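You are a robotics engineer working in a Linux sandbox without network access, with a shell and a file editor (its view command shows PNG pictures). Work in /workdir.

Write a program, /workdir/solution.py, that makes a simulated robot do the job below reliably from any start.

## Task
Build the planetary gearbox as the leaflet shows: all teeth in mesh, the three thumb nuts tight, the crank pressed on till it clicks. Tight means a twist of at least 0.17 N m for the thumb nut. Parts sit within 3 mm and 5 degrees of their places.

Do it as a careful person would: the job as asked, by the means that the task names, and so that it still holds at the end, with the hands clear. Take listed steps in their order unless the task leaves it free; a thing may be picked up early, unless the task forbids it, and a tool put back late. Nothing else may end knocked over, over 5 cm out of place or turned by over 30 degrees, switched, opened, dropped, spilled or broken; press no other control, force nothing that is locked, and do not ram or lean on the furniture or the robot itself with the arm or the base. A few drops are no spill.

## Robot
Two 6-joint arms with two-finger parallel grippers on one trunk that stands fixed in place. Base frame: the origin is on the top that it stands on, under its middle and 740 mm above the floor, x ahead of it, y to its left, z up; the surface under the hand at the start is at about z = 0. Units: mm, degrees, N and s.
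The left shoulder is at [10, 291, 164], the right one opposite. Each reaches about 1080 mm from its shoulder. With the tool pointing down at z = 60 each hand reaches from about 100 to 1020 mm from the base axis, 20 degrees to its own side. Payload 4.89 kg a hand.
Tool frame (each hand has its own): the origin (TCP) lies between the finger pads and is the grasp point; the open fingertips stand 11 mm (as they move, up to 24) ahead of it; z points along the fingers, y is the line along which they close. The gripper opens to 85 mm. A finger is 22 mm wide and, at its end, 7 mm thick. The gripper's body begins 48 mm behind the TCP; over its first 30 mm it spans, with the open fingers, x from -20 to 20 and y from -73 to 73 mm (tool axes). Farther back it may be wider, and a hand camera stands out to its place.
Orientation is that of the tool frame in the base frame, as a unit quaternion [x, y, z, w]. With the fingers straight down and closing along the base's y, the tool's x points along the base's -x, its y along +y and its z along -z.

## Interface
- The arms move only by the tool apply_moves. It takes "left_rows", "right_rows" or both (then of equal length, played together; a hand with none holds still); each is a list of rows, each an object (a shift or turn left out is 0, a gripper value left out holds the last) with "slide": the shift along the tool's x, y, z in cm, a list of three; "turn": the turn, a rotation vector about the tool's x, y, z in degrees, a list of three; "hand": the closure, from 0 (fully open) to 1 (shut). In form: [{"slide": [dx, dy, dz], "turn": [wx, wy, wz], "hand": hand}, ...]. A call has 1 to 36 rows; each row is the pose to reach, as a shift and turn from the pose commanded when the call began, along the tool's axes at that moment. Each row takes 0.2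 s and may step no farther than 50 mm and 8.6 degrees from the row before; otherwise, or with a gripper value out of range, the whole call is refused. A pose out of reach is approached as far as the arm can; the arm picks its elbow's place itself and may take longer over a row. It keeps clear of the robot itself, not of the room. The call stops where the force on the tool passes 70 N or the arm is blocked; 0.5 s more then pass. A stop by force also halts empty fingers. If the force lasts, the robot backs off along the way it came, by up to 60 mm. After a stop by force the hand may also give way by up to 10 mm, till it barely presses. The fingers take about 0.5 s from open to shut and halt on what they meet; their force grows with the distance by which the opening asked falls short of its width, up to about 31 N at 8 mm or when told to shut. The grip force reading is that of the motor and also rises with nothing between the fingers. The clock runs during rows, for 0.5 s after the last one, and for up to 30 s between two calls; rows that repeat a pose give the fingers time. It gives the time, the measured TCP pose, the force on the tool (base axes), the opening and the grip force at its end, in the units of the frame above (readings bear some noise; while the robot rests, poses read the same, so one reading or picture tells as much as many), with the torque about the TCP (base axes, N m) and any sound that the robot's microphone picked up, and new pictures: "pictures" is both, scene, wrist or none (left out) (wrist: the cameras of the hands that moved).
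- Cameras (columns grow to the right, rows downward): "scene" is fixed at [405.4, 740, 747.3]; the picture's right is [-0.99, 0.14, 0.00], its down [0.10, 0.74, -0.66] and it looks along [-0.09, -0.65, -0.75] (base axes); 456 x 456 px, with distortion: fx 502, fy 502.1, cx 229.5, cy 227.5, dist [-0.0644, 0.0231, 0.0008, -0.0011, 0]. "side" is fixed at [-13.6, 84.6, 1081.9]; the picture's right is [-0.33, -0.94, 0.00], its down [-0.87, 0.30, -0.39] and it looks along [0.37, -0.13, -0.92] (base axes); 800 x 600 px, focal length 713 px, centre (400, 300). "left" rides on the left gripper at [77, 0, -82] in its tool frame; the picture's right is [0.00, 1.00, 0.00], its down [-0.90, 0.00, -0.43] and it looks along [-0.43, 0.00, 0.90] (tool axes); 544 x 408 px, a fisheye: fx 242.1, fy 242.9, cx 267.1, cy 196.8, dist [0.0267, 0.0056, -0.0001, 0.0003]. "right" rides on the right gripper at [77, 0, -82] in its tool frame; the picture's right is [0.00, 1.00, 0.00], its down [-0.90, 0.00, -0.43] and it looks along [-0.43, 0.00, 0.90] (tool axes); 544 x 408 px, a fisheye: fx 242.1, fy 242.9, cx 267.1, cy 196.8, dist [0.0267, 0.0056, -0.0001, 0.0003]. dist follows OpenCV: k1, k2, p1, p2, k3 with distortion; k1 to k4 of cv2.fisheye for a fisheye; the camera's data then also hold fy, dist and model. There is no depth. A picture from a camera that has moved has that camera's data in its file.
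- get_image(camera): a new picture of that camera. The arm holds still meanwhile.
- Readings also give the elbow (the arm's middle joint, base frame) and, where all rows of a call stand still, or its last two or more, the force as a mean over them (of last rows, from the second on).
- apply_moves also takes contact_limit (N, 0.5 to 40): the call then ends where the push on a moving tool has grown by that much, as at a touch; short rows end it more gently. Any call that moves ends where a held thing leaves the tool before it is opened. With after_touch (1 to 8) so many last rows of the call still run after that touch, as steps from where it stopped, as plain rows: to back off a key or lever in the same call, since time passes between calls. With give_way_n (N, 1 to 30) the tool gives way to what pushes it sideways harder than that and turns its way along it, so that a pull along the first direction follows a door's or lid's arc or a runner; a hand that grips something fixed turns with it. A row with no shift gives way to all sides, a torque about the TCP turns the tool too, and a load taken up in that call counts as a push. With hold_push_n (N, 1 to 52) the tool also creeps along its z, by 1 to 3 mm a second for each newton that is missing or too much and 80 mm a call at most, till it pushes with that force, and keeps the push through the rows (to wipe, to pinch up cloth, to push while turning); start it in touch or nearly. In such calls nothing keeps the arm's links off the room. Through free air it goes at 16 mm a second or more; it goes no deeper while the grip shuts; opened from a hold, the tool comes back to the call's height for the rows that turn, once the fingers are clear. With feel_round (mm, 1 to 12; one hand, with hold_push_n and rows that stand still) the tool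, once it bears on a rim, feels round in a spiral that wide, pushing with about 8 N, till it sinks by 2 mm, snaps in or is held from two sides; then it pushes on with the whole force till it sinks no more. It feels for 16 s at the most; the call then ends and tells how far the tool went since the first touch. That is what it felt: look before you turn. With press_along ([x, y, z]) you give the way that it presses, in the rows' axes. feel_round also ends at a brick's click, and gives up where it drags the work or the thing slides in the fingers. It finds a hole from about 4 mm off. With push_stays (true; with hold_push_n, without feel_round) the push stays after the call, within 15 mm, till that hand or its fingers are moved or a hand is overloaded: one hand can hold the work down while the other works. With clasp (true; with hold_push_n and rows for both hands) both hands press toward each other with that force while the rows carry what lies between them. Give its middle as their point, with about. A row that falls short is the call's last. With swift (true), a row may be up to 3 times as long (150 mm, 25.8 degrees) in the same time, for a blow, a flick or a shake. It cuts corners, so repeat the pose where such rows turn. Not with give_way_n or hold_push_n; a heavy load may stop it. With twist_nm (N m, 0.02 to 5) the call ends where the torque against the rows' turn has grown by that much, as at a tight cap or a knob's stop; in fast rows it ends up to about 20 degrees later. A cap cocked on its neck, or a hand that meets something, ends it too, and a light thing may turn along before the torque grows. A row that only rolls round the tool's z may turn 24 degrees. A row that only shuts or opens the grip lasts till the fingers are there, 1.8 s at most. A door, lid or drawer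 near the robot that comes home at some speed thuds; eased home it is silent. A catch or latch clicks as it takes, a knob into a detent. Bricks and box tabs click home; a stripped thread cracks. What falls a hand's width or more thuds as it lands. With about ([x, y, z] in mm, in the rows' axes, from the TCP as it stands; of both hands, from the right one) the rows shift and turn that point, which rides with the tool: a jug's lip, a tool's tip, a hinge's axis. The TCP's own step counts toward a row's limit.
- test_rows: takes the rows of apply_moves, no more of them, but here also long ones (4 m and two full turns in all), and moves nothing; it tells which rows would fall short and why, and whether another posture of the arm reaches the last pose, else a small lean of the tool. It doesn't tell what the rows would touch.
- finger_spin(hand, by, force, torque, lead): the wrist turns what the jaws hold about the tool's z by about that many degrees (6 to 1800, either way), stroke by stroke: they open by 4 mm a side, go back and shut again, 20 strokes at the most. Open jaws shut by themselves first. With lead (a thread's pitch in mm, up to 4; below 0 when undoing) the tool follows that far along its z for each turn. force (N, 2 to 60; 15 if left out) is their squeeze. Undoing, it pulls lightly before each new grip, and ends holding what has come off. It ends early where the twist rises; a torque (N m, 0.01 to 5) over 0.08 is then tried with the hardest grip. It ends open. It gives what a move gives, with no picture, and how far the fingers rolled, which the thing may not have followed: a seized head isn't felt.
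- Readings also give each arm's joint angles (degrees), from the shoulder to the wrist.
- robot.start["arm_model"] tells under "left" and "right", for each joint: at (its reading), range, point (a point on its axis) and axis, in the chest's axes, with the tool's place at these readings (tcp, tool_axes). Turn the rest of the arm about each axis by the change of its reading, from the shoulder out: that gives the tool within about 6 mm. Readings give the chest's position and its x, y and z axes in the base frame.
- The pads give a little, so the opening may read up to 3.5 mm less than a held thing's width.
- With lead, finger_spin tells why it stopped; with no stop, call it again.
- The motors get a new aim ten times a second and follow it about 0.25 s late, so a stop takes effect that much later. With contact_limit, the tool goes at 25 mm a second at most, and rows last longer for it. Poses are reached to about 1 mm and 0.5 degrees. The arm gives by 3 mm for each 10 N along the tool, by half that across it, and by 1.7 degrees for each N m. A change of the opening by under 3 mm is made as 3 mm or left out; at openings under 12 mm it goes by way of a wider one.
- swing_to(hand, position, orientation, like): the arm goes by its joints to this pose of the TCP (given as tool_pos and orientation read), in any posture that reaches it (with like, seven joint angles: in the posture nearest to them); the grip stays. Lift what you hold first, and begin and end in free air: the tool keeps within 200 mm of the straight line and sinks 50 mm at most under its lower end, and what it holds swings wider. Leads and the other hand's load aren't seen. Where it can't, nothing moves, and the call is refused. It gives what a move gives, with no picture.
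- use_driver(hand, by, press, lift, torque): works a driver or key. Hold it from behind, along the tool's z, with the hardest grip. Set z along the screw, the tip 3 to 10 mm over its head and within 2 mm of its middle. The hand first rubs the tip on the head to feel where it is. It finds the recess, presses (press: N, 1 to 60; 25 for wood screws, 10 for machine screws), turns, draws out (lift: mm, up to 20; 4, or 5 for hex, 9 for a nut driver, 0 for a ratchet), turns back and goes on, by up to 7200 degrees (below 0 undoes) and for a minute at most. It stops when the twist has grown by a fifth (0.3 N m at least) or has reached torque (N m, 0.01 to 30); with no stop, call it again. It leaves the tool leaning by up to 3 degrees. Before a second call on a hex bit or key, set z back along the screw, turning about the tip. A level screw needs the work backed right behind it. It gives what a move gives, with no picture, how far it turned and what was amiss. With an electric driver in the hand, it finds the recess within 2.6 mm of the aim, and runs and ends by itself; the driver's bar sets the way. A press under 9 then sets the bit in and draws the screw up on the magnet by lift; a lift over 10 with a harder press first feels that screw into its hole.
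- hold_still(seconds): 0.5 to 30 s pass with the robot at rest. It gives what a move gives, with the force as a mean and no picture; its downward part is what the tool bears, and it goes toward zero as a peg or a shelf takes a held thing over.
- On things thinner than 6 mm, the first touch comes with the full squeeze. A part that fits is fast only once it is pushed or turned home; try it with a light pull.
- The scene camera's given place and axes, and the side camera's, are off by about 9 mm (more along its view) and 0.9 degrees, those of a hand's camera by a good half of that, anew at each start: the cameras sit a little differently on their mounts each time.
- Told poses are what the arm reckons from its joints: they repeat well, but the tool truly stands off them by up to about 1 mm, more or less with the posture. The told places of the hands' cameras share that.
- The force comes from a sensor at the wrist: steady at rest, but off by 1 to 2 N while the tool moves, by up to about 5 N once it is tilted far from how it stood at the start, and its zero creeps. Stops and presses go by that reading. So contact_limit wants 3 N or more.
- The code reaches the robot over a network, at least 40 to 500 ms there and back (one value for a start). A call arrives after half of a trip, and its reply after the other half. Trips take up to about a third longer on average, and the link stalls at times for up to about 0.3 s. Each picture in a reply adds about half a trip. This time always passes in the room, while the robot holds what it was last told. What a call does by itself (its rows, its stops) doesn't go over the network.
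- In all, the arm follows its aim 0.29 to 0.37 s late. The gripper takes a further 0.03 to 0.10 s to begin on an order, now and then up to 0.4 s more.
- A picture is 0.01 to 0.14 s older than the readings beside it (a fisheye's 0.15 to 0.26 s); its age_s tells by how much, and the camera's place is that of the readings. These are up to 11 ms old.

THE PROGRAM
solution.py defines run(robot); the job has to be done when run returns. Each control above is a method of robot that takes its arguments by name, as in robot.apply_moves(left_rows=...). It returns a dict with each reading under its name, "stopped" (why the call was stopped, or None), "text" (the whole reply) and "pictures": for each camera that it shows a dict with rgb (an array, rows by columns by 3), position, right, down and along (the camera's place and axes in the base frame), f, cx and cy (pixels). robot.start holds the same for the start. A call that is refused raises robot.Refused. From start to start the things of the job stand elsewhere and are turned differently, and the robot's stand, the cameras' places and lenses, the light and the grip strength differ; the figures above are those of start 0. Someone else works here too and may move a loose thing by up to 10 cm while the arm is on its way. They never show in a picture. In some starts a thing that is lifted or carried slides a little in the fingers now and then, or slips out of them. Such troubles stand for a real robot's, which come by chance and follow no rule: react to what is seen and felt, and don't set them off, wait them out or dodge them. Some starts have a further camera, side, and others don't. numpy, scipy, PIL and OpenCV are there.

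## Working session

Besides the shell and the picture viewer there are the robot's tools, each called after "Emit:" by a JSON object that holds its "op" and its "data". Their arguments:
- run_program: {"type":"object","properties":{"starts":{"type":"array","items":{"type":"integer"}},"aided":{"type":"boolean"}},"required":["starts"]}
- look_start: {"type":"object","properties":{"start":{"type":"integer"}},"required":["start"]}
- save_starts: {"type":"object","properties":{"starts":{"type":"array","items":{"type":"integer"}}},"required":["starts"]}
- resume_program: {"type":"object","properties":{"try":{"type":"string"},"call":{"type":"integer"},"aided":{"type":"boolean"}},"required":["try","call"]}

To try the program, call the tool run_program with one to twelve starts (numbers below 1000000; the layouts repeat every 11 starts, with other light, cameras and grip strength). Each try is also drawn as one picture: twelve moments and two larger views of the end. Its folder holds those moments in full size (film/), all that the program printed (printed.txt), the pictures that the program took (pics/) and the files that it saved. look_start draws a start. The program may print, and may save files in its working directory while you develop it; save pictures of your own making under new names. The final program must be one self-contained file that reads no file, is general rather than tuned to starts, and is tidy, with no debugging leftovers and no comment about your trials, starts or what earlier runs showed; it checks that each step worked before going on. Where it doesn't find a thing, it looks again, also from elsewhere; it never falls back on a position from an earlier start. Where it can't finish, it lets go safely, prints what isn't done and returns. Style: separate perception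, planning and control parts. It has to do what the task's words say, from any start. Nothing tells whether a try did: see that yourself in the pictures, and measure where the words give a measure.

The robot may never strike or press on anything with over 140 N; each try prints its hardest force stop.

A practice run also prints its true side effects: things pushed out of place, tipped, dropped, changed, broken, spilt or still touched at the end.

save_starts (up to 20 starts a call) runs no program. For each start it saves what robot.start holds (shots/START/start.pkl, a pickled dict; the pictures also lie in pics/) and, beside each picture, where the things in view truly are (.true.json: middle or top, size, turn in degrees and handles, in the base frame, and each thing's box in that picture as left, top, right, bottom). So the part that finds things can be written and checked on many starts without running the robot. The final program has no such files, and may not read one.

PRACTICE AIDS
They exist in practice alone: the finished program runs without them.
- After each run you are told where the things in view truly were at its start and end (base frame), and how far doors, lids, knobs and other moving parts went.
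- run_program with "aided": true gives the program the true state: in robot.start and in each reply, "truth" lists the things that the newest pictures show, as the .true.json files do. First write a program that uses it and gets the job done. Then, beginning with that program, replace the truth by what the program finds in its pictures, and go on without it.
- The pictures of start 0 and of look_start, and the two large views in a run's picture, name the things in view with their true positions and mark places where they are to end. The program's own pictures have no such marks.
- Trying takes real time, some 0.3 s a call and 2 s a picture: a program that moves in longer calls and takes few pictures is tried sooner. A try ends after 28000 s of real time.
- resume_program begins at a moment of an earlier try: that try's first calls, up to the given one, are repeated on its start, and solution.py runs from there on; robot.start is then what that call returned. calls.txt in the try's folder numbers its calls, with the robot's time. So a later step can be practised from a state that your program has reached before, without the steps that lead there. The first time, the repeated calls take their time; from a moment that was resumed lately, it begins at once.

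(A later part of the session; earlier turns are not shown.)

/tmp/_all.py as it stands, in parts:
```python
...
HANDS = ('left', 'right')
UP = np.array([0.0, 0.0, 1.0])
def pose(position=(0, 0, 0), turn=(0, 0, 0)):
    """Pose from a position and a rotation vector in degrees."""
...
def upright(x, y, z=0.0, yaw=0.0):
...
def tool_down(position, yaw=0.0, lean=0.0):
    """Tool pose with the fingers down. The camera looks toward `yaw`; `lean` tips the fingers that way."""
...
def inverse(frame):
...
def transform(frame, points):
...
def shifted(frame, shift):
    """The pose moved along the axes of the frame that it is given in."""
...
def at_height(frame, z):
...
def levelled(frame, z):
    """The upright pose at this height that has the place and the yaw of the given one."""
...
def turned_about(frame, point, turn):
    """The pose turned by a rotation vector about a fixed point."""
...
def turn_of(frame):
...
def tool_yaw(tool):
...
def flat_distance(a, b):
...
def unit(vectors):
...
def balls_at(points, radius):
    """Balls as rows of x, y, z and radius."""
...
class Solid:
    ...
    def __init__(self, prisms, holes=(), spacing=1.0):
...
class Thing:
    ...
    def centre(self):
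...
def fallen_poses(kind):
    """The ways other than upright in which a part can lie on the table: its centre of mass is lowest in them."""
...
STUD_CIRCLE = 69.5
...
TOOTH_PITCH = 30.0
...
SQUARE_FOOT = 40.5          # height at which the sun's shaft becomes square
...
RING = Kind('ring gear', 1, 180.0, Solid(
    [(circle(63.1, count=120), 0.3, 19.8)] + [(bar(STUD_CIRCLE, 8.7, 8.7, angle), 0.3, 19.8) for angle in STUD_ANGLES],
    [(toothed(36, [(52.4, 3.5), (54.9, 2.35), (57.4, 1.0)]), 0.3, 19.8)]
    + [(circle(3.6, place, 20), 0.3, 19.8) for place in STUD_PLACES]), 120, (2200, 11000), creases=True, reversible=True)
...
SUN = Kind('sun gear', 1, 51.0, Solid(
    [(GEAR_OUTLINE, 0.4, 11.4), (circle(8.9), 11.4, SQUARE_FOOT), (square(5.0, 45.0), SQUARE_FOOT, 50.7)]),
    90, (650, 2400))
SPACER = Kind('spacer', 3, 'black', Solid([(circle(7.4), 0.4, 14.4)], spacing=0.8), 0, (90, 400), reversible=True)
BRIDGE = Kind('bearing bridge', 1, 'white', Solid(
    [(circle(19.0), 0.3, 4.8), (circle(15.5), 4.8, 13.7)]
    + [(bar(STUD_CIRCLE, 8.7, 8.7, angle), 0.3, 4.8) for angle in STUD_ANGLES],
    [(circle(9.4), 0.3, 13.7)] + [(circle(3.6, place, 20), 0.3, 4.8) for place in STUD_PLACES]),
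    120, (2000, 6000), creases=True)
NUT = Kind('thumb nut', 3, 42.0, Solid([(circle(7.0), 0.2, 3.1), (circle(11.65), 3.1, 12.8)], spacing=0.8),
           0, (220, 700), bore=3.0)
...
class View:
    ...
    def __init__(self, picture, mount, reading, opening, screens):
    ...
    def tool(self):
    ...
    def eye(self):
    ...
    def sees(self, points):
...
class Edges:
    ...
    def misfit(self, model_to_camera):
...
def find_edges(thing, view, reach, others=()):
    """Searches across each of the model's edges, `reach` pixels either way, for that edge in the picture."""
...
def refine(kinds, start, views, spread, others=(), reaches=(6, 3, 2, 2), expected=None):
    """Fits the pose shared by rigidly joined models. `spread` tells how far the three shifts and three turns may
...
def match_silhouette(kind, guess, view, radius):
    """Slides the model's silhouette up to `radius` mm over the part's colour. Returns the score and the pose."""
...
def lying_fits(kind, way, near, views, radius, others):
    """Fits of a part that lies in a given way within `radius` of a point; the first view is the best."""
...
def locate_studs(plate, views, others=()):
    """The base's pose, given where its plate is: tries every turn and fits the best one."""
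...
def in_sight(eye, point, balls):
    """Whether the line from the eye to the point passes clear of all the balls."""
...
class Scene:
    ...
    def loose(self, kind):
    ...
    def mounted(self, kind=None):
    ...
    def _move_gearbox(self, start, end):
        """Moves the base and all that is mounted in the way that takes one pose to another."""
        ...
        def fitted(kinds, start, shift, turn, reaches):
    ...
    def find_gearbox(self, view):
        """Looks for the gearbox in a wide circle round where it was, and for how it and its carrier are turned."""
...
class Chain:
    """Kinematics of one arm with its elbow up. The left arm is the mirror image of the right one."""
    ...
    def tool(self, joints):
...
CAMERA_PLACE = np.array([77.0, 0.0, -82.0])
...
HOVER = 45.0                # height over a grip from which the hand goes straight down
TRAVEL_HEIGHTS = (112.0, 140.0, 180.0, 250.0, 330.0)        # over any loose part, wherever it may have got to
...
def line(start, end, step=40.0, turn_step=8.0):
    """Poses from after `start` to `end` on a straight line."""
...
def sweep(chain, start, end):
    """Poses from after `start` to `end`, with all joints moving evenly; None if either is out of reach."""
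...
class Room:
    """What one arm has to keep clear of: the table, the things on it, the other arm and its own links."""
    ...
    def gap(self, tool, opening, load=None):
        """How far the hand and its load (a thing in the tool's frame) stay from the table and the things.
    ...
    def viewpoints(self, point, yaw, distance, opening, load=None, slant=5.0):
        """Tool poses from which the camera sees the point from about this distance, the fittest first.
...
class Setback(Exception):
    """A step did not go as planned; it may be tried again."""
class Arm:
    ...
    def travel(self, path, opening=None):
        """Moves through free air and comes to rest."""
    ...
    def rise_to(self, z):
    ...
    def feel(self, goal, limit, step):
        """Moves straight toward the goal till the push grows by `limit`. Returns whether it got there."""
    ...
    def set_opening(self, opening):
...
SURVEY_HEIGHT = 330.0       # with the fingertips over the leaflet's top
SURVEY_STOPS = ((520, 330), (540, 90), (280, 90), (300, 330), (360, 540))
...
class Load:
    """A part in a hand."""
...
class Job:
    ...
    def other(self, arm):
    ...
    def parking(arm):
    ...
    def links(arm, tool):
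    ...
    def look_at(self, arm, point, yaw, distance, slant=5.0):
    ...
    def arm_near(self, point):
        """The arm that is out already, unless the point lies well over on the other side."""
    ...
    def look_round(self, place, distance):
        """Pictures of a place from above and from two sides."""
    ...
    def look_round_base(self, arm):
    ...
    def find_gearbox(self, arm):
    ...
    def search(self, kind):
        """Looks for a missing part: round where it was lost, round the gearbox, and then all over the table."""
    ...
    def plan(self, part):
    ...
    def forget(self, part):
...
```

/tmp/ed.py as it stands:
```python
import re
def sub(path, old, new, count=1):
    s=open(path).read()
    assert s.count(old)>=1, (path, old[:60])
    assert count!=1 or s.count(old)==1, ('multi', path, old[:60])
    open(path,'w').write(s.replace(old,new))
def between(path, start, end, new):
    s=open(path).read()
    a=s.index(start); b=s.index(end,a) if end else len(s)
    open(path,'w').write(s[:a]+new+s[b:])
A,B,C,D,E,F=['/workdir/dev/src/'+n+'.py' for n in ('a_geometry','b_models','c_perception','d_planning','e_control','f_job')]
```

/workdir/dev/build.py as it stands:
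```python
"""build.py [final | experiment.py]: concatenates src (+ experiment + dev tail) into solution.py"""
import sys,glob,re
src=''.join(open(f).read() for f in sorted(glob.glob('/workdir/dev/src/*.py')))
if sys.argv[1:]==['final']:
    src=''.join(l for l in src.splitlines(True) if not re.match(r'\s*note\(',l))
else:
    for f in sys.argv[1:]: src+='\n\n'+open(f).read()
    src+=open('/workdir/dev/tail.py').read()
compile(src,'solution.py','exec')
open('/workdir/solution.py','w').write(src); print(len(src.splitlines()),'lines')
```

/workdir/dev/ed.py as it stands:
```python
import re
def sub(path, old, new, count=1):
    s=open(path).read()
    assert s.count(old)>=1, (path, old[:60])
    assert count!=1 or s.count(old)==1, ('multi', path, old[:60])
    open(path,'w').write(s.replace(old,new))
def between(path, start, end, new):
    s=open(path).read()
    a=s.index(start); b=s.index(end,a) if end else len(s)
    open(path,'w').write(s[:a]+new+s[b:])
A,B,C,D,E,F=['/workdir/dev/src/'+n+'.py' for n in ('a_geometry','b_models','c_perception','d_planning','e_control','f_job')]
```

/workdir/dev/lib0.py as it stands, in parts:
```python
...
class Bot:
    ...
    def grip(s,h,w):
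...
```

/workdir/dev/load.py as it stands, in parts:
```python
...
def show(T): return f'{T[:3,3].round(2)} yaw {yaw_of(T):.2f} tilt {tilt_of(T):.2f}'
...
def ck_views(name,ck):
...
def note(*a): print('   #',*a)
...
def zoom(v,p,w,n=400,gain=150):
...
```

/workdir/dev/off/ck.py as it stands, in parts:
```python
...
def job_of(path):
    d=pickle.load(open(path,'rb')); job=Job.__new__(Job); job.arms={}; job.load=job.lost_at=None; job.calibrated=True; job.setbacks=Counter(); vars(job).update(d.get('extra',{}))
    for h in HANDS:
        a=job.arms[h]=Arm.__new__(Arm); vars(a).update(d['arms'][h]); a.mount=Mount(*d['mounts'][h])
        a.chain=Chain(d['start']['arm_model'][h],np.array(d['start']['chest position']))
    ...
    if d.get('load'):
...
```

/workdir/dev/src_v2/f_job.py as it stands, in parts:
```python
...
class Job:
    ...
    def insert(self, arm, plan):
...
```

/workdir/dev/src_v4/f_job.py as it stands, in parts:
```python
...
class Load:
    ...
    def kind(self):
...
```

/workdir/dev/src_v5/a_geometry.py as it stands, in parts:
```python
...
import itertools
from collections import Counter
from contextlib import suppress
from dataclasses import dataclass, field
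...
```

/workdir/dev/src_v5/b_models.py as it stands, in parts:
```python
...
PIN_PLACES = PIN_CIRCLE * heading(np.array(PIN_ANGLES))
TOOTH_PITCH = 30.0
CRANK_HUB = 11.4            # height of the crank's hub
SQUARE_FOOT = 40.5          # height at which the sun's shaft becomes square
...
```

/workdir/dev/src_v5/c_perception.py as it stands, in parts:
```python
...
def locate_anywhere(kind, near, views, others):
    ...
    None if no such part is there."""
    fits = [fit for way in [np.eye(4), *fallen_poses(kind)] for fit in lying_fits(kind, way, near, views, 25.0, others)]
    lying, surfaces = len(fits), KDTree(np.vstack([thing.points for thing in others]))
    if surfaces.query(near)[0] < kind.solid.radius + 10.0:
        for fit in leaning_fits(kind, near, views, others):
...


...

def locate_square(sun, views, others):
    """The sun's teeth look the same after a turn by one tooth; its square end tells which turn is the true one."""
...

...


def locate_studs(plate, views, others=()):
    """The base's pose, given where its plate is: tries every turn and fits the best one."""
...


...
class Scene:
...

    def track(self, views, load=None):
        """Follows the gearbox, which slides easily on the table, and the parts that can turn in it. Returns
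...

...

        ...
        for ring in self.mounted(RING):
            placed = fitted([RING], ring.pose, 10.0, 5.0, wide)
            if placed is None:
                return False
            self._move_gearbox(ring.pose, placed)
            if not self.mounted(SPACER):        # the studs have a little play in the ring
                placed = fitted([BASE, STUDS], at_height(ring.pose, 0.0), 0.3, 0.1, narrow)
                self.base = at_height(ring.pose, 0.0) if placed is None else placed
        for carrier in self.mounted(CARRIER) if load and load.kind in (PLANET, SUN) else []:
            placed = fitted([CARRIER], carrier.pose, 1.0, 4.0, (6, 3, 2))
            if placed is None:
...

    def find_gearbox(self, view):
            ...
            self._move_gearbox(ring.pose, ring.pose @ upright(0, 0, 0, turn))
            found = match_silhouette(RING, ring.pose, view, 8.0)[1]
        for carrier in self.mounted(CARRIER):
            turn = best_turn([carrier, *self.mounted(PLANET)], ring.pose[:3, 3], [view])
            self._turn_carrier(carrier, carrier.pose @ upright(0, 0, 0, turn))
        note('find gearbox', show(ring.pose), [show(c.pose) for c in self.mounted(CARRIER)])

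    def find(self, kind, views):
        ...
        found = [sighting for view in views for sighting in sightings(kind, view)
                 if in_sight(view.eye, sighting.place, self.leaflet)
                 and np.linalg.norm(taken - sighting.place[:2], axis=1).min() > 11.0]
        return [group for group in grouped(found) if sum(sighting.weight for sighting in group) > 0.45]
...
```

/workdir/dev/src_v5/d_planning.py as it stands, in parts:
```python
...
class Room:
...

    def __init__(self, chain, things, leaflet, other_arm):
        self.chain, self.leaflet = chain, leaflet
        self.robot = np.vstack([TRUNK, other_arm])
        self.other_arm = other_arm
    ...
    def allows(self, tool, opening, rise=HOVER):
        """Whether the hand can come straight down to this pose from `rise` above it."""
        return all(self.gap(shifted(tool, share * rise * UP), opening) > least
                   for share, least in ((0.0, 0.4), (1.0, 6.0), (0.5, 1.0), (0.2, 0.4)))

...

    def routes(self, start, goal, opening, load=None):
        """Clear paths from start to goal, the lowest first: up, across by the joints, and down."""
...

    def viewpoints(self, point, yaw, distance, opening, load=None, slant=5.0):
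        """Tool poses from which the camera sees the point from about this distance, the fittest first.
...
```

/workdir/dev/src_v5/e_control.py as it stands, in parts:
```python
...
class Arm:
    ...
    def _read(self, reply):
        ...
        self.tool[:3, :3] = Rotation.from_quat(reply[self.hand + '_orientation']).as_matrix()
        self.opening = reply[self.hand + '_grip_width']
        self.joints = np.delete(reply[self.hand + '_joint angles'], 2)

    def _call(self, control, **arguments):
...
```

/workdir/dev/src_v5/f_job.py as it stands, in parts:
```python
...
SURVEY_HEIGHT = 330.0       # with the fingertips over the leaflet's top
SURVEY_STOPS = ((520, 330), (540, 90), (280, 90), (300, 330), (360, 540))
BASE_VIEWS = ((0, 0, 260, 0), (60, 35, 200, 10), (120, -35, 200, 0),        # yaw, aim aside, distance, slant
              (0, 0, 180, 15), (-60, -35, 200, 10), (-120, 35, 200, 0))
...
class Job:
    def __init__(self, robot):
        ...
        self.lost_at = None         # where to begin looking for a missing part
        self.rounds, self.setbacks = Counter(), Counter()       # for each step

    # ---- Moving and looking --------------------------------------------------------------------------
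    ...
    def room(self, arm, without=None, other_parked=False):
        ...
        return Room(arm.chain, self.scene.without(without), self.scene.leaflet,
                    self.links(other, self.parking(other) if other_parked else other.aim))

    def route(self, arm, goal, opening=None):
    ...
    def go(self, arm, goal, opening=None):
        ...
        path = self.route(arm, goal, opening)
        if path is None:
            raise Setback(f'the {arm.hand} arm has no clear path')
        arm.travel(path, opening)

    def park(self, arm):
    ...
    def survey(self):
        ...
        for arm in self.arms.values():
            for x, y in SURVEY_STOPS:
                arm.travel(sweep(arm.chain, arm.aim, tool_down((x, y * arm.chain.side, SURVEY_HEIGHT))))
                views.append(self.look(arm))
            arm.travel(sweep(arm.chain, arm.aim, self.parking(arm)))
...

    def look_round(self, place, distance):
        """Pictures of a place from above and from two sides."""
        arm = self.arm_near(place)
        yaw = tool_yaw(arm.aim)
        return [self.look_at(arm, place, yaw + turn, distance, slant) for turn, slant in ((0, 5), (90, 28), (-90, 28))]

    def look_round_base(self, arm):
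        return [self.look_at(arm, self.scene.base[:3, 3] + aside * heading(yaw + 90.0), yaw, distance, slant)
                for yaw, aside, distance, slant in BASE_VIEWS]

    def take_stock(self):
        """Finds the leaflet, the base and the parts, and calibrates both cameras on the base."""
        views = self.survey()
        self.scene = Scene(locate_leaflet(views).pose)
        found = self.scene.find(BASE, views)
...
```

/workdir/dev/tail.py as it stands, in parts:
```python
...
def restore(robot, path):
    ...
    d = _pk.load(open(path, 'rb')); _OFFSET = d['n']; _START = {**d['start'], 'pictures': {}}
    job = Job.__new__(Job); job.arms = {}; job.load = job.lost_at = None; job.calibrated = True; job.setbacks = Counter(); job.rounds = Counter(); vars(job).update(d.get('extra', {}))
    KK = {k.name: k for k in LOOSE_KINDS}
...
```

```bash
cd /workdir && cat > /tmp/e1.py <<'EOF'
exec(open('/workdir/dev/ed.py').read())
# ---- models
sub(B,"TOOTH_PITCH = 30.0\n","TOOTH_PITCH, RING_PITCH = 30.0, 10.0      # the turn from tooth to tooth, of the small gears and of the ring\n")
# ---- perception
between(C,'def locate_square(','def locate_studs(','''def borne_out(thing, views, others):
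    """The points on a thing's edges at which the views show an edge."""
    found = [(find_edges(thing, view, 3, others), inverse(view.camera) @ thing.pose) for view in views]
    return transform(thing.pose, np.vstack([edges.points[np.abs(edges.misfit(seen)) < 1.3] for edges, seen in found]))


def locate_square(sun, views, others):
    """The sun's teeth look the same after a turn by one tooth; its square end tells which turn is the true one."""
    def count(frame):
        return (borne_out(Thing(SUN, frame), views, others)[:, 2] > sun[2, 3] + SQUARE_FOOT).sum()

    note('square', [count(sun @ upright(0, 0, 0, turn)) for turn in (0.0, 30.0, -30.0)])
    return max((sun @ upright(0, 0, 0, turn) for turn in (0.0, TOOTH_PITCH, -TOOTH_PITCH)), key=count)


''')
sub(C,'''    def track(self, views, load=None):''','''    def _count_teeth(self, views, held, most):
        """The ring's teeth look the same after a turn by one of them. Turns the gearbox by that number of teeth,
        up to `most` either way, at which the lugs and what sits on them fit best."""
        ring = self.mounted(RING)[0]

        def merit(teeth):
            turn = turned_about(np.eye(4), ring.pose[:3, 3], teeth * RING_PITCH * UP)
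            things = [Thing(part.kind, turn @ part.pose) for part in self.mounted() if part.kind in (RING, BRIDGE, NUT)]
            points = np.vstack([borne_out(thing, views, [other for other in things if other is not thing] + held)
                                for thing in things])
            return (np.linalg.norm(points[:, :2] - ring.pose[:2, 3], axis=1) > STUD_CIRCLE - 5.0).sum() + 25 * (teeth == 0)

        note('   teeth', [merit(k) for k in range(-most, most + 1)])
        self._move_gearbox(ring.pose, ring.pose @ upright(0, 0, 0, RING_PITCH * max(range(-most, most + 1), key=merit)))

    def track(self, views, load=None):''')
sub(C,'''            placed = fitted([RING], ring.pose, 10.0, 5.0, wide)
            if placed is None:
                return False
            self._move_gearbox(ring.pose, placed)
''','''            placed = fitted([RING], ring.pose, 10.0, 5.0, wide)
            if placed is not None and flat_distance(placed[:3, 3], ring.pose[:3, 3]) > 2.5:
                self._move_gearbox(ring.pose, placed)
                self._count_teeth(views, held, 2)
                placed = fitted([RING], ring.pose, 10.0, 5.0, narrow)
            if placed is None:
                return False
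            self._move_gearbox(ring.pose, placed)
''')
sub(C,'''            found = match_silhouette(RING, ring.pose, view, 8.0)[1]
        for carrier''','''            found = match_silhouette(RING, ring.pose, view, 8.0)[1]
        fit = refine([RING], found, [view], (5, 5, 0.5, 0.01, 0.01, 5), [part for part in self.mounted() if part is not ring])
        note('ring', show(found), show(fit.pose), fit.support, fit.count)
        self._move_gearbox(ring.pose, levelled(fit.pose, ring.pose[2, 3]))
        self._count_teeth([view], [], 6)
        for carrier''')
sub(C,'''                 if in_sight(view.eye, sighting.place, self.leaflet)
''','''                 if sighting.place[0] > 10.0 and in_sight(view.eye, sighting.place, self.leaflet)
''')
sub(C,'''    fits = [fit for way in [np.eye(4), *fallen_poses(kind)] for fit in lying_fits(kind, way, near, views, 25.0, others)]
''','''    fits = [fit for way in [np.eye(4), *fallen_poses(kind)]
            for fit in lying_fits(kind, way, near, views, 18.0 + 0.7 * kind.solid.radius, others)]
''')
# ---- planning
sub(D,'''    def __init__(self, chain, things, leaflet, other_arm):
        self.chain, self.leaflet = chain, leaflet
''','''    def __init__(self, chain, things, leaflet, other_arm, dead_ends=()):
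        self.chain, self.leaflet = chain, leaflet
        self.dead_ends = dead_ends      # tool poses to which no path has been found
''')
sub(D,'''        return all(self.gap(shifted(tool, share * rise * UP), opening) > least
''','''        if any(flat_distance(tool[:3, 3], end[:3, 3]) < 8.0 and np.linalg.norm(turn_of(tool @ inverse(end))) < 20.0
               for end in self.dead_ends):
            return False
        return all(self.gap(shifted(tool, share * rise * UP), opening) > least
''')
between(D,'    def routes(','    def viewpoints(','''    def backed_off(self, tool, radius):
        """The pose moved away from the arm's foot to at least this distance."""
        outward = (tool[:3, 3] - self.chain.foot) * (1, 1, 0)
        return shifted(tool, max(0.0, radius - np.linalg.norm(outward)) * unit(outward))

    def routes(self, start, goal, opening, load=None):
        """Clear paths from start to goal, the lowest first: up, across by the joints, and down. Next to the arm's
        own foot, the way up and down may have to slant."""
        midway = tool_down(self.chain.foot * (1, 1, 0) + (350.0, -100.0 * self.chain.side, 0.0))
        heights = (0.0, 60.0, 90.0) * (flat_distance(start[:3, 3], goal[:3, 3]) < 90.0) + TRAVEL_HEIGHTS
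        for radius, via, height in itertools.product((0.0, 270.0), ([], [midway]), heights):
            stops = [self.backed_off(at_height(stop, max(stop[2, 3], height)), radius) for stop in (start, *via, goal)]
            sweeps = [sweep(self.chain, a, b) for a, b in zip(stops, stops[1:])]
            if all(poses is not None for poses in sweeps):
                across = sum(sweeps, [])
                up, down = (line(a, b, 20.0 if radius else 40.0) if np.linalg.norm((a - b)[:3, 3]) > 0.1 else []
                            for a, b in ((start, stops[0]), (stops[-1], goal)))
                least = min(12.0, max(0.0, min(self.gap(stop, opening, load) for stop in (stops[0], stops[-1])) - 1.0))
                if (all(self.gap(tool, opening, load) > (3.0 if radius else 0.0) for tool in up + down)
                        and all(self.gap(tool, opening, load) > least for tool in across)):
                    yield up + across + down

''')
EOF
python /tmp/e1.py && cat > /tmp/t1.py <<'EOF'
import sys; sys.path.insert(0,'/workdir/dev/off')
from ck import *
job=job_of('/workdir/runs/022_start119/ck475.pkl'); job.rounds=Counter()
part=job.scene.loose(NUT)[0]
for yaw in (0,5,10):
    part.pose=upright(*part.pose[:3,3],yaw)
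    t=time.time(); plan=job.plan(part); arm=job.arms[plan.hand]
    hover=shifted(part.pose@plan.grip.tool,HOVER*UP)
    room=job.room(arm)
    p=next(room.routes(arm.aim,hover,plan.grip.opening),None); print(p and len(p),p and [q[:3,3].round() for q in p][-8:],time.time()-t)
    load=Load(arm,NUT,plan.grip,inverse(plan.grip.tool),None,plan.goal)
    p=next(job.room(arm,part).routes(hover,shifted(plan.goal@plan.grip.tool,HOVER*UP),24,load),None); print(p and len(p),time.time()-t)
    p=next(job.room(arm).routes(hover,job.parking(arm),35),None); print(p and len(p),time.time()-t)
# tooth
V,_=ck_views('022_start111','/workdir/runs/022_start111/ck362.pkl')
job=job_of('/workdir/runs/022_start111/ck362.pkl'); t=time.time(); print(job.scene.track([V[379]()]),show(job.scene.base),time.time()-t)
job=job_of('/workdir/runs/022_start111/ck362.pkl'); t=time.time(); job.scene.find_gearbox(V[382]()); print(show(job.scene.base),time.time()-t)
EOF
python /tmp/t1.py
```

```text
   # plan thumb nut right False part [ 176.4  -406.32    0.  ] yaw 0.00 tilt 0.00 pick yaw -165 tilt 35 goal [ 340.   -420.02    0.  ] yaw 45.00 tilt 0.00 tilt 35
43 [array([ 310., -389.,  107.]), array([ 292., -391.,  102.]), array([ 273., -393.,   97.]), array([ 255., -396.,   92.]), array([ 237., -398.,   88.]), array([ 219., -400.,   83.]), array([ 201., -402.,   78.]), array([ 183., -405.,   73.])] 4.778231620788574
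17 5.075350284576416
32 5.287125110626221
   # plan thumb nut right False part [ 176.4  -406.32    0.  ] yaw 5.00 tilt 0.00 pick yaw 20 tilt 40 goal [ 339.99 -420.02    0.  ] yaw 5.00 tilt 0.00 tilt 40
10 [array([ 232., -349.,  105.]), array([ 222., -358.,  104.]), array([ 213., -367.,  103.]), array([ 205., -376.,  104.]), array([ 197., -385.,  106.]), array([ 190., -394.,  109.]), array([ 184., -403.,  112.]), array([ 184., -403.,   72.])] 4.109131574630737
7 4.1350836753845215
13 4.167794227600098
   # plan thumb nut right False part [ 176.4  -406.32    0.  ] yaw 10.00 tilt 0.00 pick yaw -170 tilt 35 goal [ 340.   -420.02    0.  ] yaw 55.00 tilt 0.00 tilt 35
43 [array([ 310., -390.,  107.]), array([ 292., -392.,  102.]), array([ 274., -394.,   97.]), array([ 255., -396.,   92.]), array([ 237., -399.,   88.]), array([ 219., -401.,   83.]), array([ 201., -403.,   78.]), array([ 183., -405.,   73.])] 4.563718318939209
17 4.843998670578003
33 5.150594472885132
   #     ring gear [297.68 101.42   9.98] yaw 40.84 tilt 0.00 0.65 717 moved [ 0.29  8.85 -0.02]
   #    teeth [np.int64(36), np.int64(138), np.int64(74), np.int64(8), np.int64(3)]
   #     ring gear [297.68 101.4    9.99] yaw 30.85 tilt 0.00 0.84 871 moved [ 0.   -0.02 -0.01]
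True [297.4  101.42   0.  ] yaw 30.65 tilt 0.00 1.235682725906372
   # ring [298.33 101.83  10.  ] yaw 30.26 tilt 0.00 [297.5  101.56   9.89] yaw 30.80 tilt 0.00 0.8059866962305987 727
   #    teeth [np.int64(4), np.int64(9), np.int64(13), np.int64(14), np.int64(12), np.int64(41), np.int64(148), np.int64(29), np.int64(6), np.int64(6), np.int64(7), np.int64(4), np.int64(9)]
   # find gearbox [297.5  101.56  10.  ] yaw 30.80 tilt 0.00 ['[297.51 101.31  10.  ] yaw 32.49 tilt 0.00']
[297.22 101.58   0.  ] yaw 30.60 tilt 0.00 3.114555835723877
```

```bash
cd /workdir && cat > /tmp/e2.py <<'EOF'
exec(open('/workdir/dev/ed.py').read())
sub(A,"from collections import Counter\n","from collections import Counter, defaultdict\n")
sub(E,'''        self.opening = reply[self.hand + '_grip_width']
''','''        self.opening = reply[self.hand + '_grip_width']
        self.burden = -reply[self.hand + '_contact_force'][2]
''')
sub(F,"SURVEY_STOPS = ((520, 330), (540, 90), (280, 90), (300, 330), (360, 540))\n",
"SURVEY_STOPS = ((520, 330, 0), (540, 90, 0), (290, 90, -15), (320, 330, -15), (360, 540, 0))       # x, y, lean\n")
sub(F,'''            for x, y in SURVEY_STOPS:
                arm.travel(sweep(arm.chain, arm.aim, tool_down((x, y * arm.chain.side, SURVEY_HEIGHT))))
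''','''            for x, y, lean in SURVEY_STOPS:
                arm.travel(sweep(arm.chain, arm.aim, tool_down((x, y * arm.chain.side, SURVEY_HEIGHT), 0.0, lean)))
''')
sub(F,'''        self.rounds, self.setbacks = Counter(), Counter()       # for each step
''','''        self.rounds, self.setbacks, self.dead_ends = Counter(), Counter(), defaultdict(list)        # for each step
''')
sub(F,'''                    self.links(other, self.parking(other) if other_parked else other.aim))
''','''                    self.links(other, self.parking(other) if other_parked else other.aim),
                    self.dead_ends[self.progress, arm.hand])
''')
sub(F,'''        if path is None:
            raise Setback(f'the {arm.hand} arm has no clear path')
''','''        if path is None:
            self.dead_ends[self.progress, arm.hand].append(goal)
            raise Setback(f'the {arm.hand} arm has no clear path')
''')
between(F,'    def look_round(','    def look_round_base(','''    def look_round(self, place, distance):
        """Pictures of a place from above and from two sides. If they show the gearbox, it is followed in them."""
        arm = self.arm_near(place)
        yaw = tool_yaw(arm.aim)

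        def looks():
            return [self.look_at(arm, place, yaw + turn, distance, slant) for turn, slant in ((0, 5), (90, 28), (-90, 28))]

        views = looks()
        if flat_distance(place, self.scene.base[:3, 3]) < 100.0 and not self.scene.track(views):
            self.find_gearbox(arm)
        return views

''')
EOF
echo
```

```text
(no output)
```

```bash
cd /workdir && python - <<'EOF'
s=open('/tmp/e2.py').read()
s=s.replace('''        yaw = tool_yaw(arm.aim)

        def looks():
            return [self.look_at(arm, place, yaw + turn, distance, slant) for turn, slant in ((0, 5), (90, 28), (-90, 28))]

        views = looks()
''','''        yaw = tool_yaw(arm.aim)
        views = [self.look_at(arm, place, yaw + turn, distance, slant) for turn, slant in ((0, 5), (90, 28), (-90, 28))]
''')
s+='''
sub(F,"""        if flat_distance(place, self.scene.base[:3, 3]) < 110.0:
            self.scene.track(views)
        fit =""","        fit =")
sub(F,"""            if place is not None and flat_distance(place, self.scene.base[:3, 3]) < 110.0:
                self.scene.track(views)
""","")
sub(F,"""        tool = part.pose @ grip.tool
        arm.feel(tool, 6.0, 4.0)
""","""        tool, unladen = part.pose @ grip.tool, arm.burden
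        arm.feel(tool, 6.0, 4.0)
""")
sub(F,"""        self.scene.parts.remove(part)
        self.load = Load(""","""        if part.points[:, 2].min() > 5.0 and not self.comes_free(arm, unladen):
            arm.set_opening(grip.opening)
            self.forget(part)
            raise Setback(f'the {part.kind.name} is held fast by something')
        self.scene.parts.remove(part)
        self.load = Load(""")
sub(F,"""    def check_load(self, view):""","""    @staticmethod
    def comes_free(arm, unladen):
        \\"\\"\\"Lifts a gripped part a little, and sets it back if that takes more than its own weight.\\"\\"\\"
        start = arm.aim
        arm.travel(line(start, shifted(start, 6.0 * UP), 3.0))
        if arm.burden - unladen < 3.0:
            return True
        arm.travel(line(arm.aim, start, 3.0))
        return False

    def check_load(self, view):""")
sub(F,"""        for arm in self.arms.values():
            arm.rise_to(120.0)
""","""        for arm in self.arms.values():
            with suppress(Setback):     # next to its own foot, an arm cannot always go straight up
                arm.rise_to(120.0)
""")
'''
open('/tmp/e2.py','w').write(s)
EOF
python /tmp/e2.py && sed -i 's/job.setbacks = Counter(); job.rounds = Counter();/job.setbacks = Counter(); job.rounds = Counter(); job.dead_ends = defaultdict(list);/' dev/tail.py && sed -i 's/job.setbacks=Counter(); vars/job.setbacks=Counter(); job.rounds=Counter(); job.dead_ends=defaultdict(list); vars/' dev/off/ck.py && cat dev/off/lay_job.py | head -30; cat > /tmp/t2.py <<'EOF'
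import sys; sys.path.insert(0,'/workdir/dev/off')
from ck import *
import glob
for f in sorted(glob.glob('/workdir/shots/*/start.pkl')):
    s=pickle.load(open(f,'rb')); out=[]
    for h in HANDS:
        ch=Chain(s['arm_model'][h],np.array(s['chest position'])); room=Room(ch,[],balls_at([2000,0,0],1),balls_at([2000,0,0],1))
        stops=[tool_down((480,520*ch.side,330))]+[tool_down((x,y*ch.side,SURVEY_HEIGHT),0,l) for x,y,l in SURVEY_STOPS]; stops.append(stops[0])
        out.append([round(min(room.gap(t,85) for t in sweep(ch,a,b))) for a,b in zip(stops,stops[1:])])
        out.append(ch.foot.round().tolist())
    print(f.split('/')[-2],out)
print(transform(stops[3],CAMERA_PLACE),stops[3][:3,2])
EOF
python /tmp/t2.py
```

```text
import sys; sys.path.insert(0,'/workdir/dev')
from load import *
import load
K={k.name:k for k in LOOSE_KINDS}
load.note=lambda *a:None
def lay_job(k, upto=0):
    s=pickle.load(open(f'/workdir/shots/{k}/start.pkl','rb'))
    job=Job.__new__(Job); job.load=job.lost_at=None; job.arms={}
    for h in HANDS:
        a=job.arms[h]=Arm.__new__(Arm); a.hand=h; a.chain=Chain(s['arm_model'][h],np.array(s['chest position'])); a.aim=job.parking(a); a.opening=85; a.joints=a.chain.joints(a.aim)
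    lf,base,parts=pickle.load(open(f'/workdir/dev/off/scene{k}.pkl','rb'))
    sc=job.scene=Scene(np.eye(4)); sc.leaflet=lf; sc.base=base; sc.parts=[Thing(K[n],at_height(p,0) if tilt_of(p)<10 else p if n=='crank' else upright(*p[:2,3])) for n,p in parts]
    for kind in STEPS[:upto]:
        part=min(sc.loose(kind), key=lambda part: flat_distance(part.centre, sc.base[:3, 3])); part.pose=seats(kind,sc)[0]; part.mounted=True
    return job
0 [[15, 15, 15, 15, 15, 15], [60.0, 420.0, 164.0], [15, 15, 15, 15, 15, 15], [60.0, -420.0, 164.0]]
1 [[15, 15, 15, 15, 15, 15], [60.0, 420.0, 164.0], [15, 15, 15, 15, 15, 15], [60.0, -420.0, 164.0]]
10 [[15, 15, 15, 15, 15, 15], [60.0, 420.0, 164.0], [15, 15, 15, 15, 15, 15], [60.0, -420.0, 164.0]]
11 [[15, 15, 15, 15, 15, 15], [60.0, 420.0, 164.0], [15, 15, 15, 15, 15, 15], [60.0, -420.0, 164.0]]
12 [[15, 15, 15, 15, 15, 15], [60.0, 420.0, 164.0], [15, 15, 15, 15, 15, 15], [60.0, -420.0, 164.0]]
13 [[15, 15, 15, 15, 15, 15], [60.0, 420.0, 164.0], [15, 15, 15, 15, 15, 15], [60.0, -420.0, 164.0]]
14 [[15, 15, 15, 15, 15, 15], [60.0, 420.0, 164.0], [15, 15, 15, 15, 15, 15], [60.0, -420.0, 164.0]]
15 [[15, 15, 15, 15, 15, 15], [60.0, 420.0, 164.0], [15, 15, 15, 15, 15, 15], [60.0, -420.0, 164.0]]
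16 [[15, 15, 15, 15, 15, 15], [60.0, 420.0, 164.0], [15, 15, 15, 15, 15, 15], [60.0, -420.0, 164.0]]
17 [[15, 15, 15, 15, 15, 15], [60.0, 420.0, 164.0], [15, 15, 15, 15, 15, 15], [60.0, -420.0, 164.0]]
18 [[15, 15, 15, 15, 15, 15], [60.0, 420.0, 164.0], [15, 15, 15, 15, 15, 15], [60.0, -420.0, 164.0]]
19 [[15, 15, 15, 15, 15, 15], [60.0, 420.0, 164.0], [15, 15, 15, 15, 15, 15], [60.0, -420.0, 164.0]]
2 [[15, 15, 15, 15, 15, 15], [60.0, 420.0, 164.0], [15, 15, 15, 15, 15, 15], [60.0, -420.0, 164.0]]
3 [[15, 15, 15, 15, 15, 15], [60.0, 420.0, 164.0], [15, 15, 15, 15, 15, 15], [60.0, -420.0, 164.0]]
4 [[15, 15, 15, 15, 15, 15], [60.0, 420.0, 164.0], [15, 15, 15, 15, 15, 15], [60.0, -420.0, 164.0]]
5 [[15, 15, 15, 15, 15, 15], [60.0, 420.0, 164.0], [15, 15, 15, 15, 15, 15], [60.0, -420.0, 164.0]]
6 [[15, 15, 15, 15, 15, 15], [60.0, 420.0, 164.0], [15, 15, 15, 15, 15, 15], [60.0, -420.0, 164.0]]
7 [[15, 15, 15, 15, 15, 15], [60.0, 420.0, 164.0], [15, 15, 15, 15, 15, 15], [60.0, -420.0, 164.0]]
8 [[15, 15, 15, 15, 15, 15], [60.0, 420.0, 164.0], [15, 15, 15, 15, 15, 15], [60.0, -420.0, 164.0]]
9 [[15, 15, 15, 15, 15, 15], [60.0, 420.0, 164.0], [15, 15, 15, 15, 15, 15], [60.0, -420.0, 164.0]]
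[236.85 -90.   429.13] [-0.26  0.   -0.97]
```

```bash
cd /workdir && cat > /tmp/e3.py <<'EOF'
exec(open('/workdir/dev/ed.py').read())
sub(C,'''            if placed is not None and flat_distance(placed[:3, 3], ring.pose[:3, 3]) > 2.5:
                self._move_gearbox(ring.pose, placed)
                self._count_teeth(views, held, 2)
                placed = fitted([RING], ring.pose, 10.0, 5.0, narrow)
            if placed is None:
                return False
            self._move_gearbox(ring.pose, placed)
''','''            if placed is None:
                return False
            self._move_gearbox(ring.pose, placed)
            self._count_teeth(views, held, 2)
''')
sub(C,'''        note('   teeth', [merit(k) for k in range(-most, most + 1)])
        self._move_gearbox(ring.pose, ring.pose @ upright(0, 0, 0, RING_PITCH * max(range(-most, most + 1), key=merit)))
''','''        merits = {teeth: merit(teeth) for teeth in range(-most, most + 1)}
        note('   teeth', [int(m) for m in merits.values()])
        self._move_gearbox(ring.pose, ring.pose @ upright(0, 0, 0, RING_PITCH * max(merits, key=merits.get)))
''')
EOF
python /tmp/e3.py; cat > dev/off/tooth3.py <<'EOF'
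import sys,re; sys.path.insert(0,'/workdir/dev/off')
from ck import *
import load
last=[]
load.note=lambda *a: last.append(a)
res=[]
for run in sorted(glob.glob('/workdir/runs/022_start*'))[int(sys.argv[1])::2]:
    name=run.split('/')[-1]; cks=sorted(int(re.findall(r'ck(\d+)',f)[0]) for f in glob.glob(run+'/ck*.pkl'))
    V,_=ck_views(name,f'{run}/ck{cks[-1]}.pkl'); pic=None
    for l in open(run+'/trace.txt'):
        m=re.match(r'(\d+) get_image',l)
        if m: pic=int(m[1])
        m=re.search(r'#\s+ring gear \[\s*(\S+)\s+(\S+)\s+(\S+?)\s*\] yaw (\S+) tilt \S+ (\S+)',l)
        if m and float(m[5])>0.5 and not (name.endswith('111') and pic>388):
            job=job_of(f'{run}/ck{max(c for c in cks if c<pic)}.pkl'); sc=job.scene
            if not sc.mounted(RING): continue
            sc._move_gearbox(sc.mounted(RING)[0].pose,upright(float(m[1]),float(m[2]),10,float(m[4])))
            sc._count_teeth([V[pic]()],[],2); s=last[-1][1]; res.append((s[2]-max(s[:2]+s[3:]),name,pic,len(sc.mounted()),s))
res.sort(key=lambda r:r[0])
for r in res[:7]: print(r[1:],r[0])
EOF
(python dev/off/tooth3.py 0 & python dev/off/tooth3.py 1; wait)
```

```text
('022_start111', 388, 10, [59, 140, 51, 30, 30]) -89
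('022_start111', 379, 11, [35, 139, 75, 8, 3]) -64
('022_start113', 128, 1, [2, 5, 40, 8, 6]) 32
('022_start119', 102, 1, [2, 0, 49, 12, 5]) 37
('022_start119', 359, 8, [5, 22, 67, 16, 4]) 45
('022_start119', 367, 8, [5, 7, 57, 11, 3]) 46
('022_start119', 388, 9, [2, 4, 52, 1, 3]) 48
('022_start114', 267, 1, [2, 1, 25, 1, 1]) 23
('022_start110', 136, 1, [3, 1, 39, 4, 2]) 35
('022_start114', 474, 9, [2, 3, 48, 8, 3]) 40
('022_start118', 410, 9, [2, 3, 49, 3, 4]) 45
('022_start118', 405, 9, [4, 11, 60, 13, 1]) 47
('022_start114', 469, 9, [2, 4, 66, 12, 13]) 53
('022_start114', 466, 9, [7, 13, 74, 20, 4]) 54
```

```bash
cd /workdir && cat runs/022_start120/printed.txt; ls runs/022_start120/film; grep "seated spacer" runs/022_start120/trace.txt
```

```text
Setback: a part slipped out of the left hand.
Setback: the sun gear is not where it was.
Setback: the crank does not sit in the fingers as it should.
The gearbox is built.
calls 684 real 1630 cpu 157
00_0s.png
01_40s.png
02_95s.png
03_143s.png
04_210s.png
05_301s.png
06_478s.png
07_670s.png
08_880s.png
09_1062s.png
10_1349s.png
11_1570s.png
   # seated spacer [-0.36  0.02 -2.03] -0.2 0.81 35
   # seated spacer [-0.01 -0.09  0.16] -0.0 0.53 37
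   # seated spacer [-0.76 -1.17 -1.43] -0.6 0.76 41
```

View /workdir/runs/022_start120/film.png

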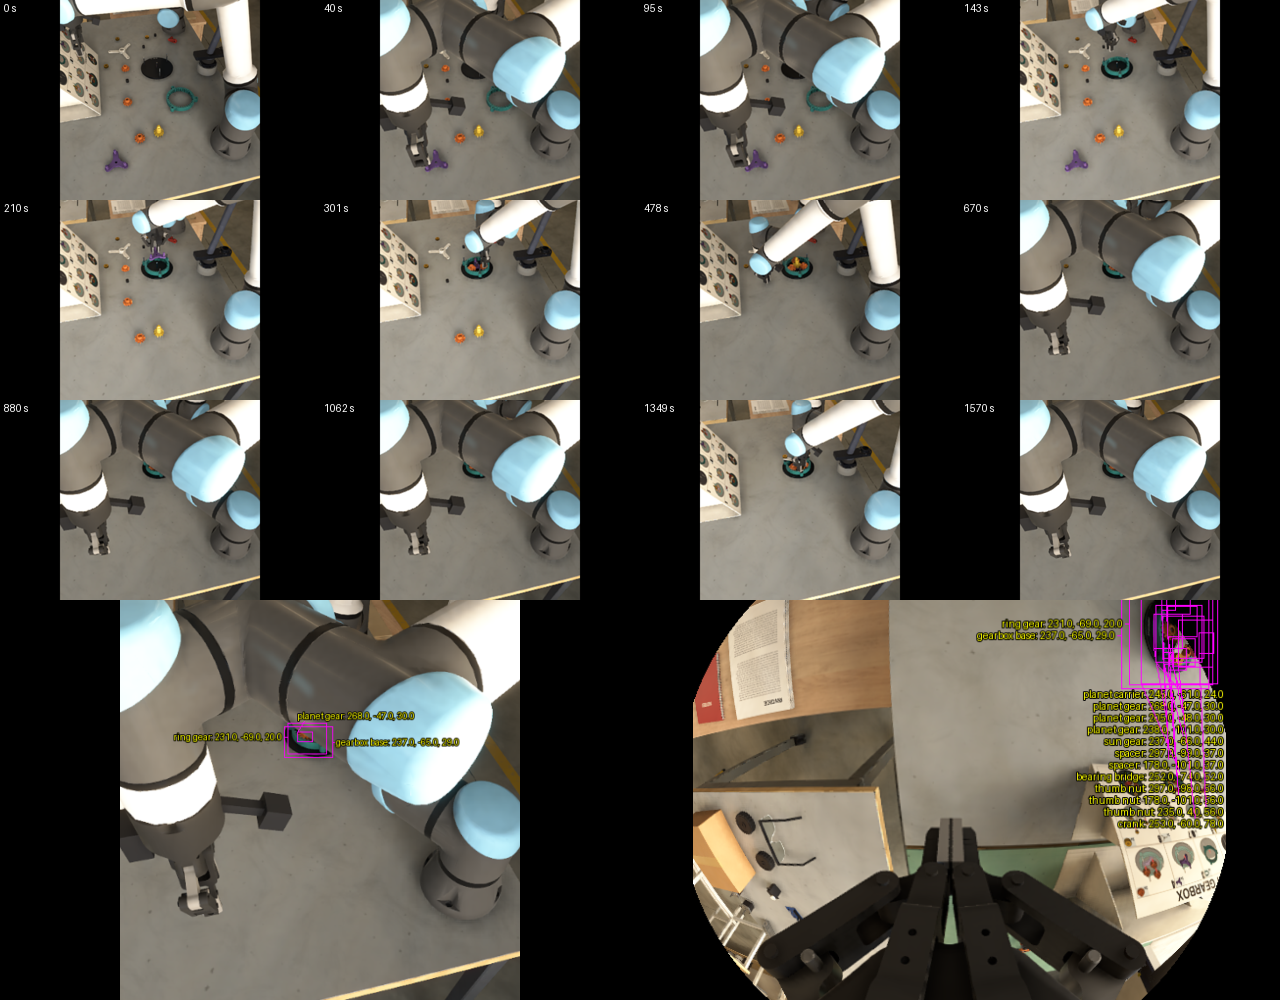

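```bash
cd /workdir && cat > /tmp/t3.py <<'EOF'
import sys,re; sys.path.insert(0,'/workdir/dev/off')
from ck import *
run='/workdir/runs/022_start120'; cks=sorted(int(re.findall(r'ck(\d+)',f)[0]) for f in glob.glob(run+'/ck*.pkl'))
V,d=ck_views('022_start120',f'{run}/ck{cks[-1]}.pkl'); job=job_of(f'{run}/ck{cks[-1]}.pkl')
ims=[]
ks=[k for k in V if k>560]
for sp in job.scene.mounted(SPACER):
    best=[]
    for k in ks:
        v=V[k]()
        if v.sees(sp.centre[None])[0] and np.linalg.norm(v.eye-sp.centre)<260:
            out=unit((sp.centre-job.scene.base[:3,3])*(1,1,0)); r=unit(v.eye-sp.centre)
            best.append((r[2]+0.2*abs(r@out),k,v))
    best.sort(key=lambda b:b[0])
    ims+=[zoom(v,sp.centre,90,260) for _,k,v in best[:2]]
    print(sp.centre,[b[1] for b in best[:2]])
cv2.imwrite('/workdir/dev/v/sp.png',np.vstack([np.hstack(ims[0::2]),np.hstack(ims[1::2])])[...,::-1])
EOF
python /tmp/t3.py
```

```text
[298.31 -99.28  37.4 ] [586, 629]
[ 177.97 -102.19   37.4 ] [564, 567]
[235.63   3.48  37.4 ] [649, 665]
```

View /workdir/dev/v/sp.png

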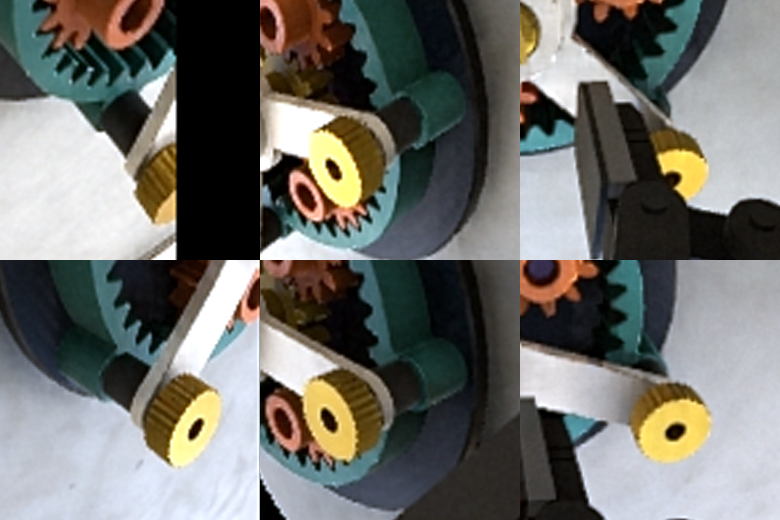

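```bash
cd /workdir && grep -n "===== (9, 0)\|===== (10, 0)" runs/022_start120/trace.txt && cat > /tmp/t3.py <<'EOF'
import sys,re; sys.path.insert(0,'/workdir/dev/off')
from ck import *
run='/workdir/runs/022_start120'; cks=sorted(int(re.findall(r'ck(\d+)',f)[0]) for f in glob.glob(run+'/ck*.pkl'))
V,d=ck_views('022_start120',f'{run}/ck{cks[-1]}.pkl'); job=job_of(f'{run}/ck{cks[-1]}.pkl')
sp=job.scene.mounted(SPACER)[2]; best=[]
for k in [k for k in V if 365<k<560]:
    v=V[k]()
    if v.sees(sp.centre[None])[0] and np.linalg.norm(v.eye-sp.centre)<300:
        out=unit((sp.centre-job.scene.base[:3,3])*(1,1,0)); r=unit(v.eye-sp.centre)
        best.append((r[2]+0.3*abs(r@out),k,v))
best.sort(key=lambda b:b[0])
ims=[zoom(v,sp.centre,90,220) for _,k,v in best[:4]]
print([b[1] for b in best[:4]])
cv2.imwrite('/workdir/dev/v/sp.png',np.hstack(ims)[...,::-1])
EOF
python /tmp/t3.py
```

```text
595:   # ===== (9, 0) bearing bridge checkpoint 379
635:   # ===== (10, 0) thumb nut checkpoint 402
[484, 507, 490, 493]
```

View /workdir/dev/v/sp.png

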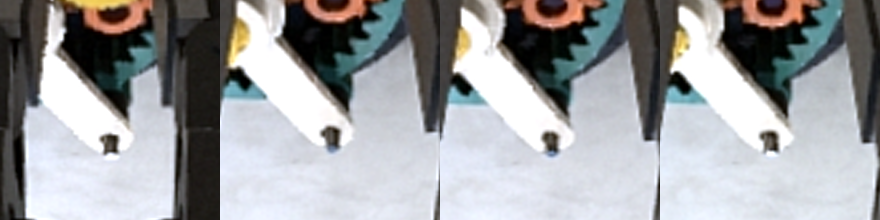

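```bash
cd /workdir && sed -i 's/365<k<560/365<k<400/; s/<300/<330/' /tmp/t3.py && python /tmp/t3.py
```

```text
[379, 395, 372, 369]
```

View /workdir/dev/v/sp.png

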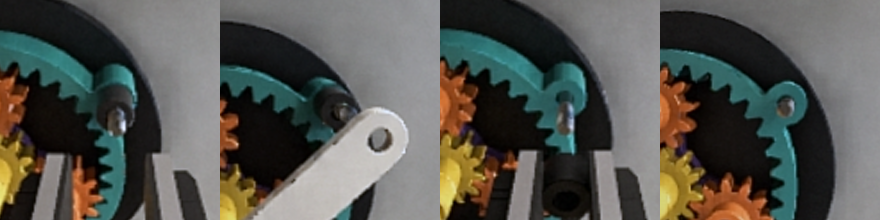

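```bash
cd /workdir && python dev/build.py && python dev/off/names.py solution.py
```

```text
2401 lines
undefined set()
unused ['restore']
unknown attrs set()
```

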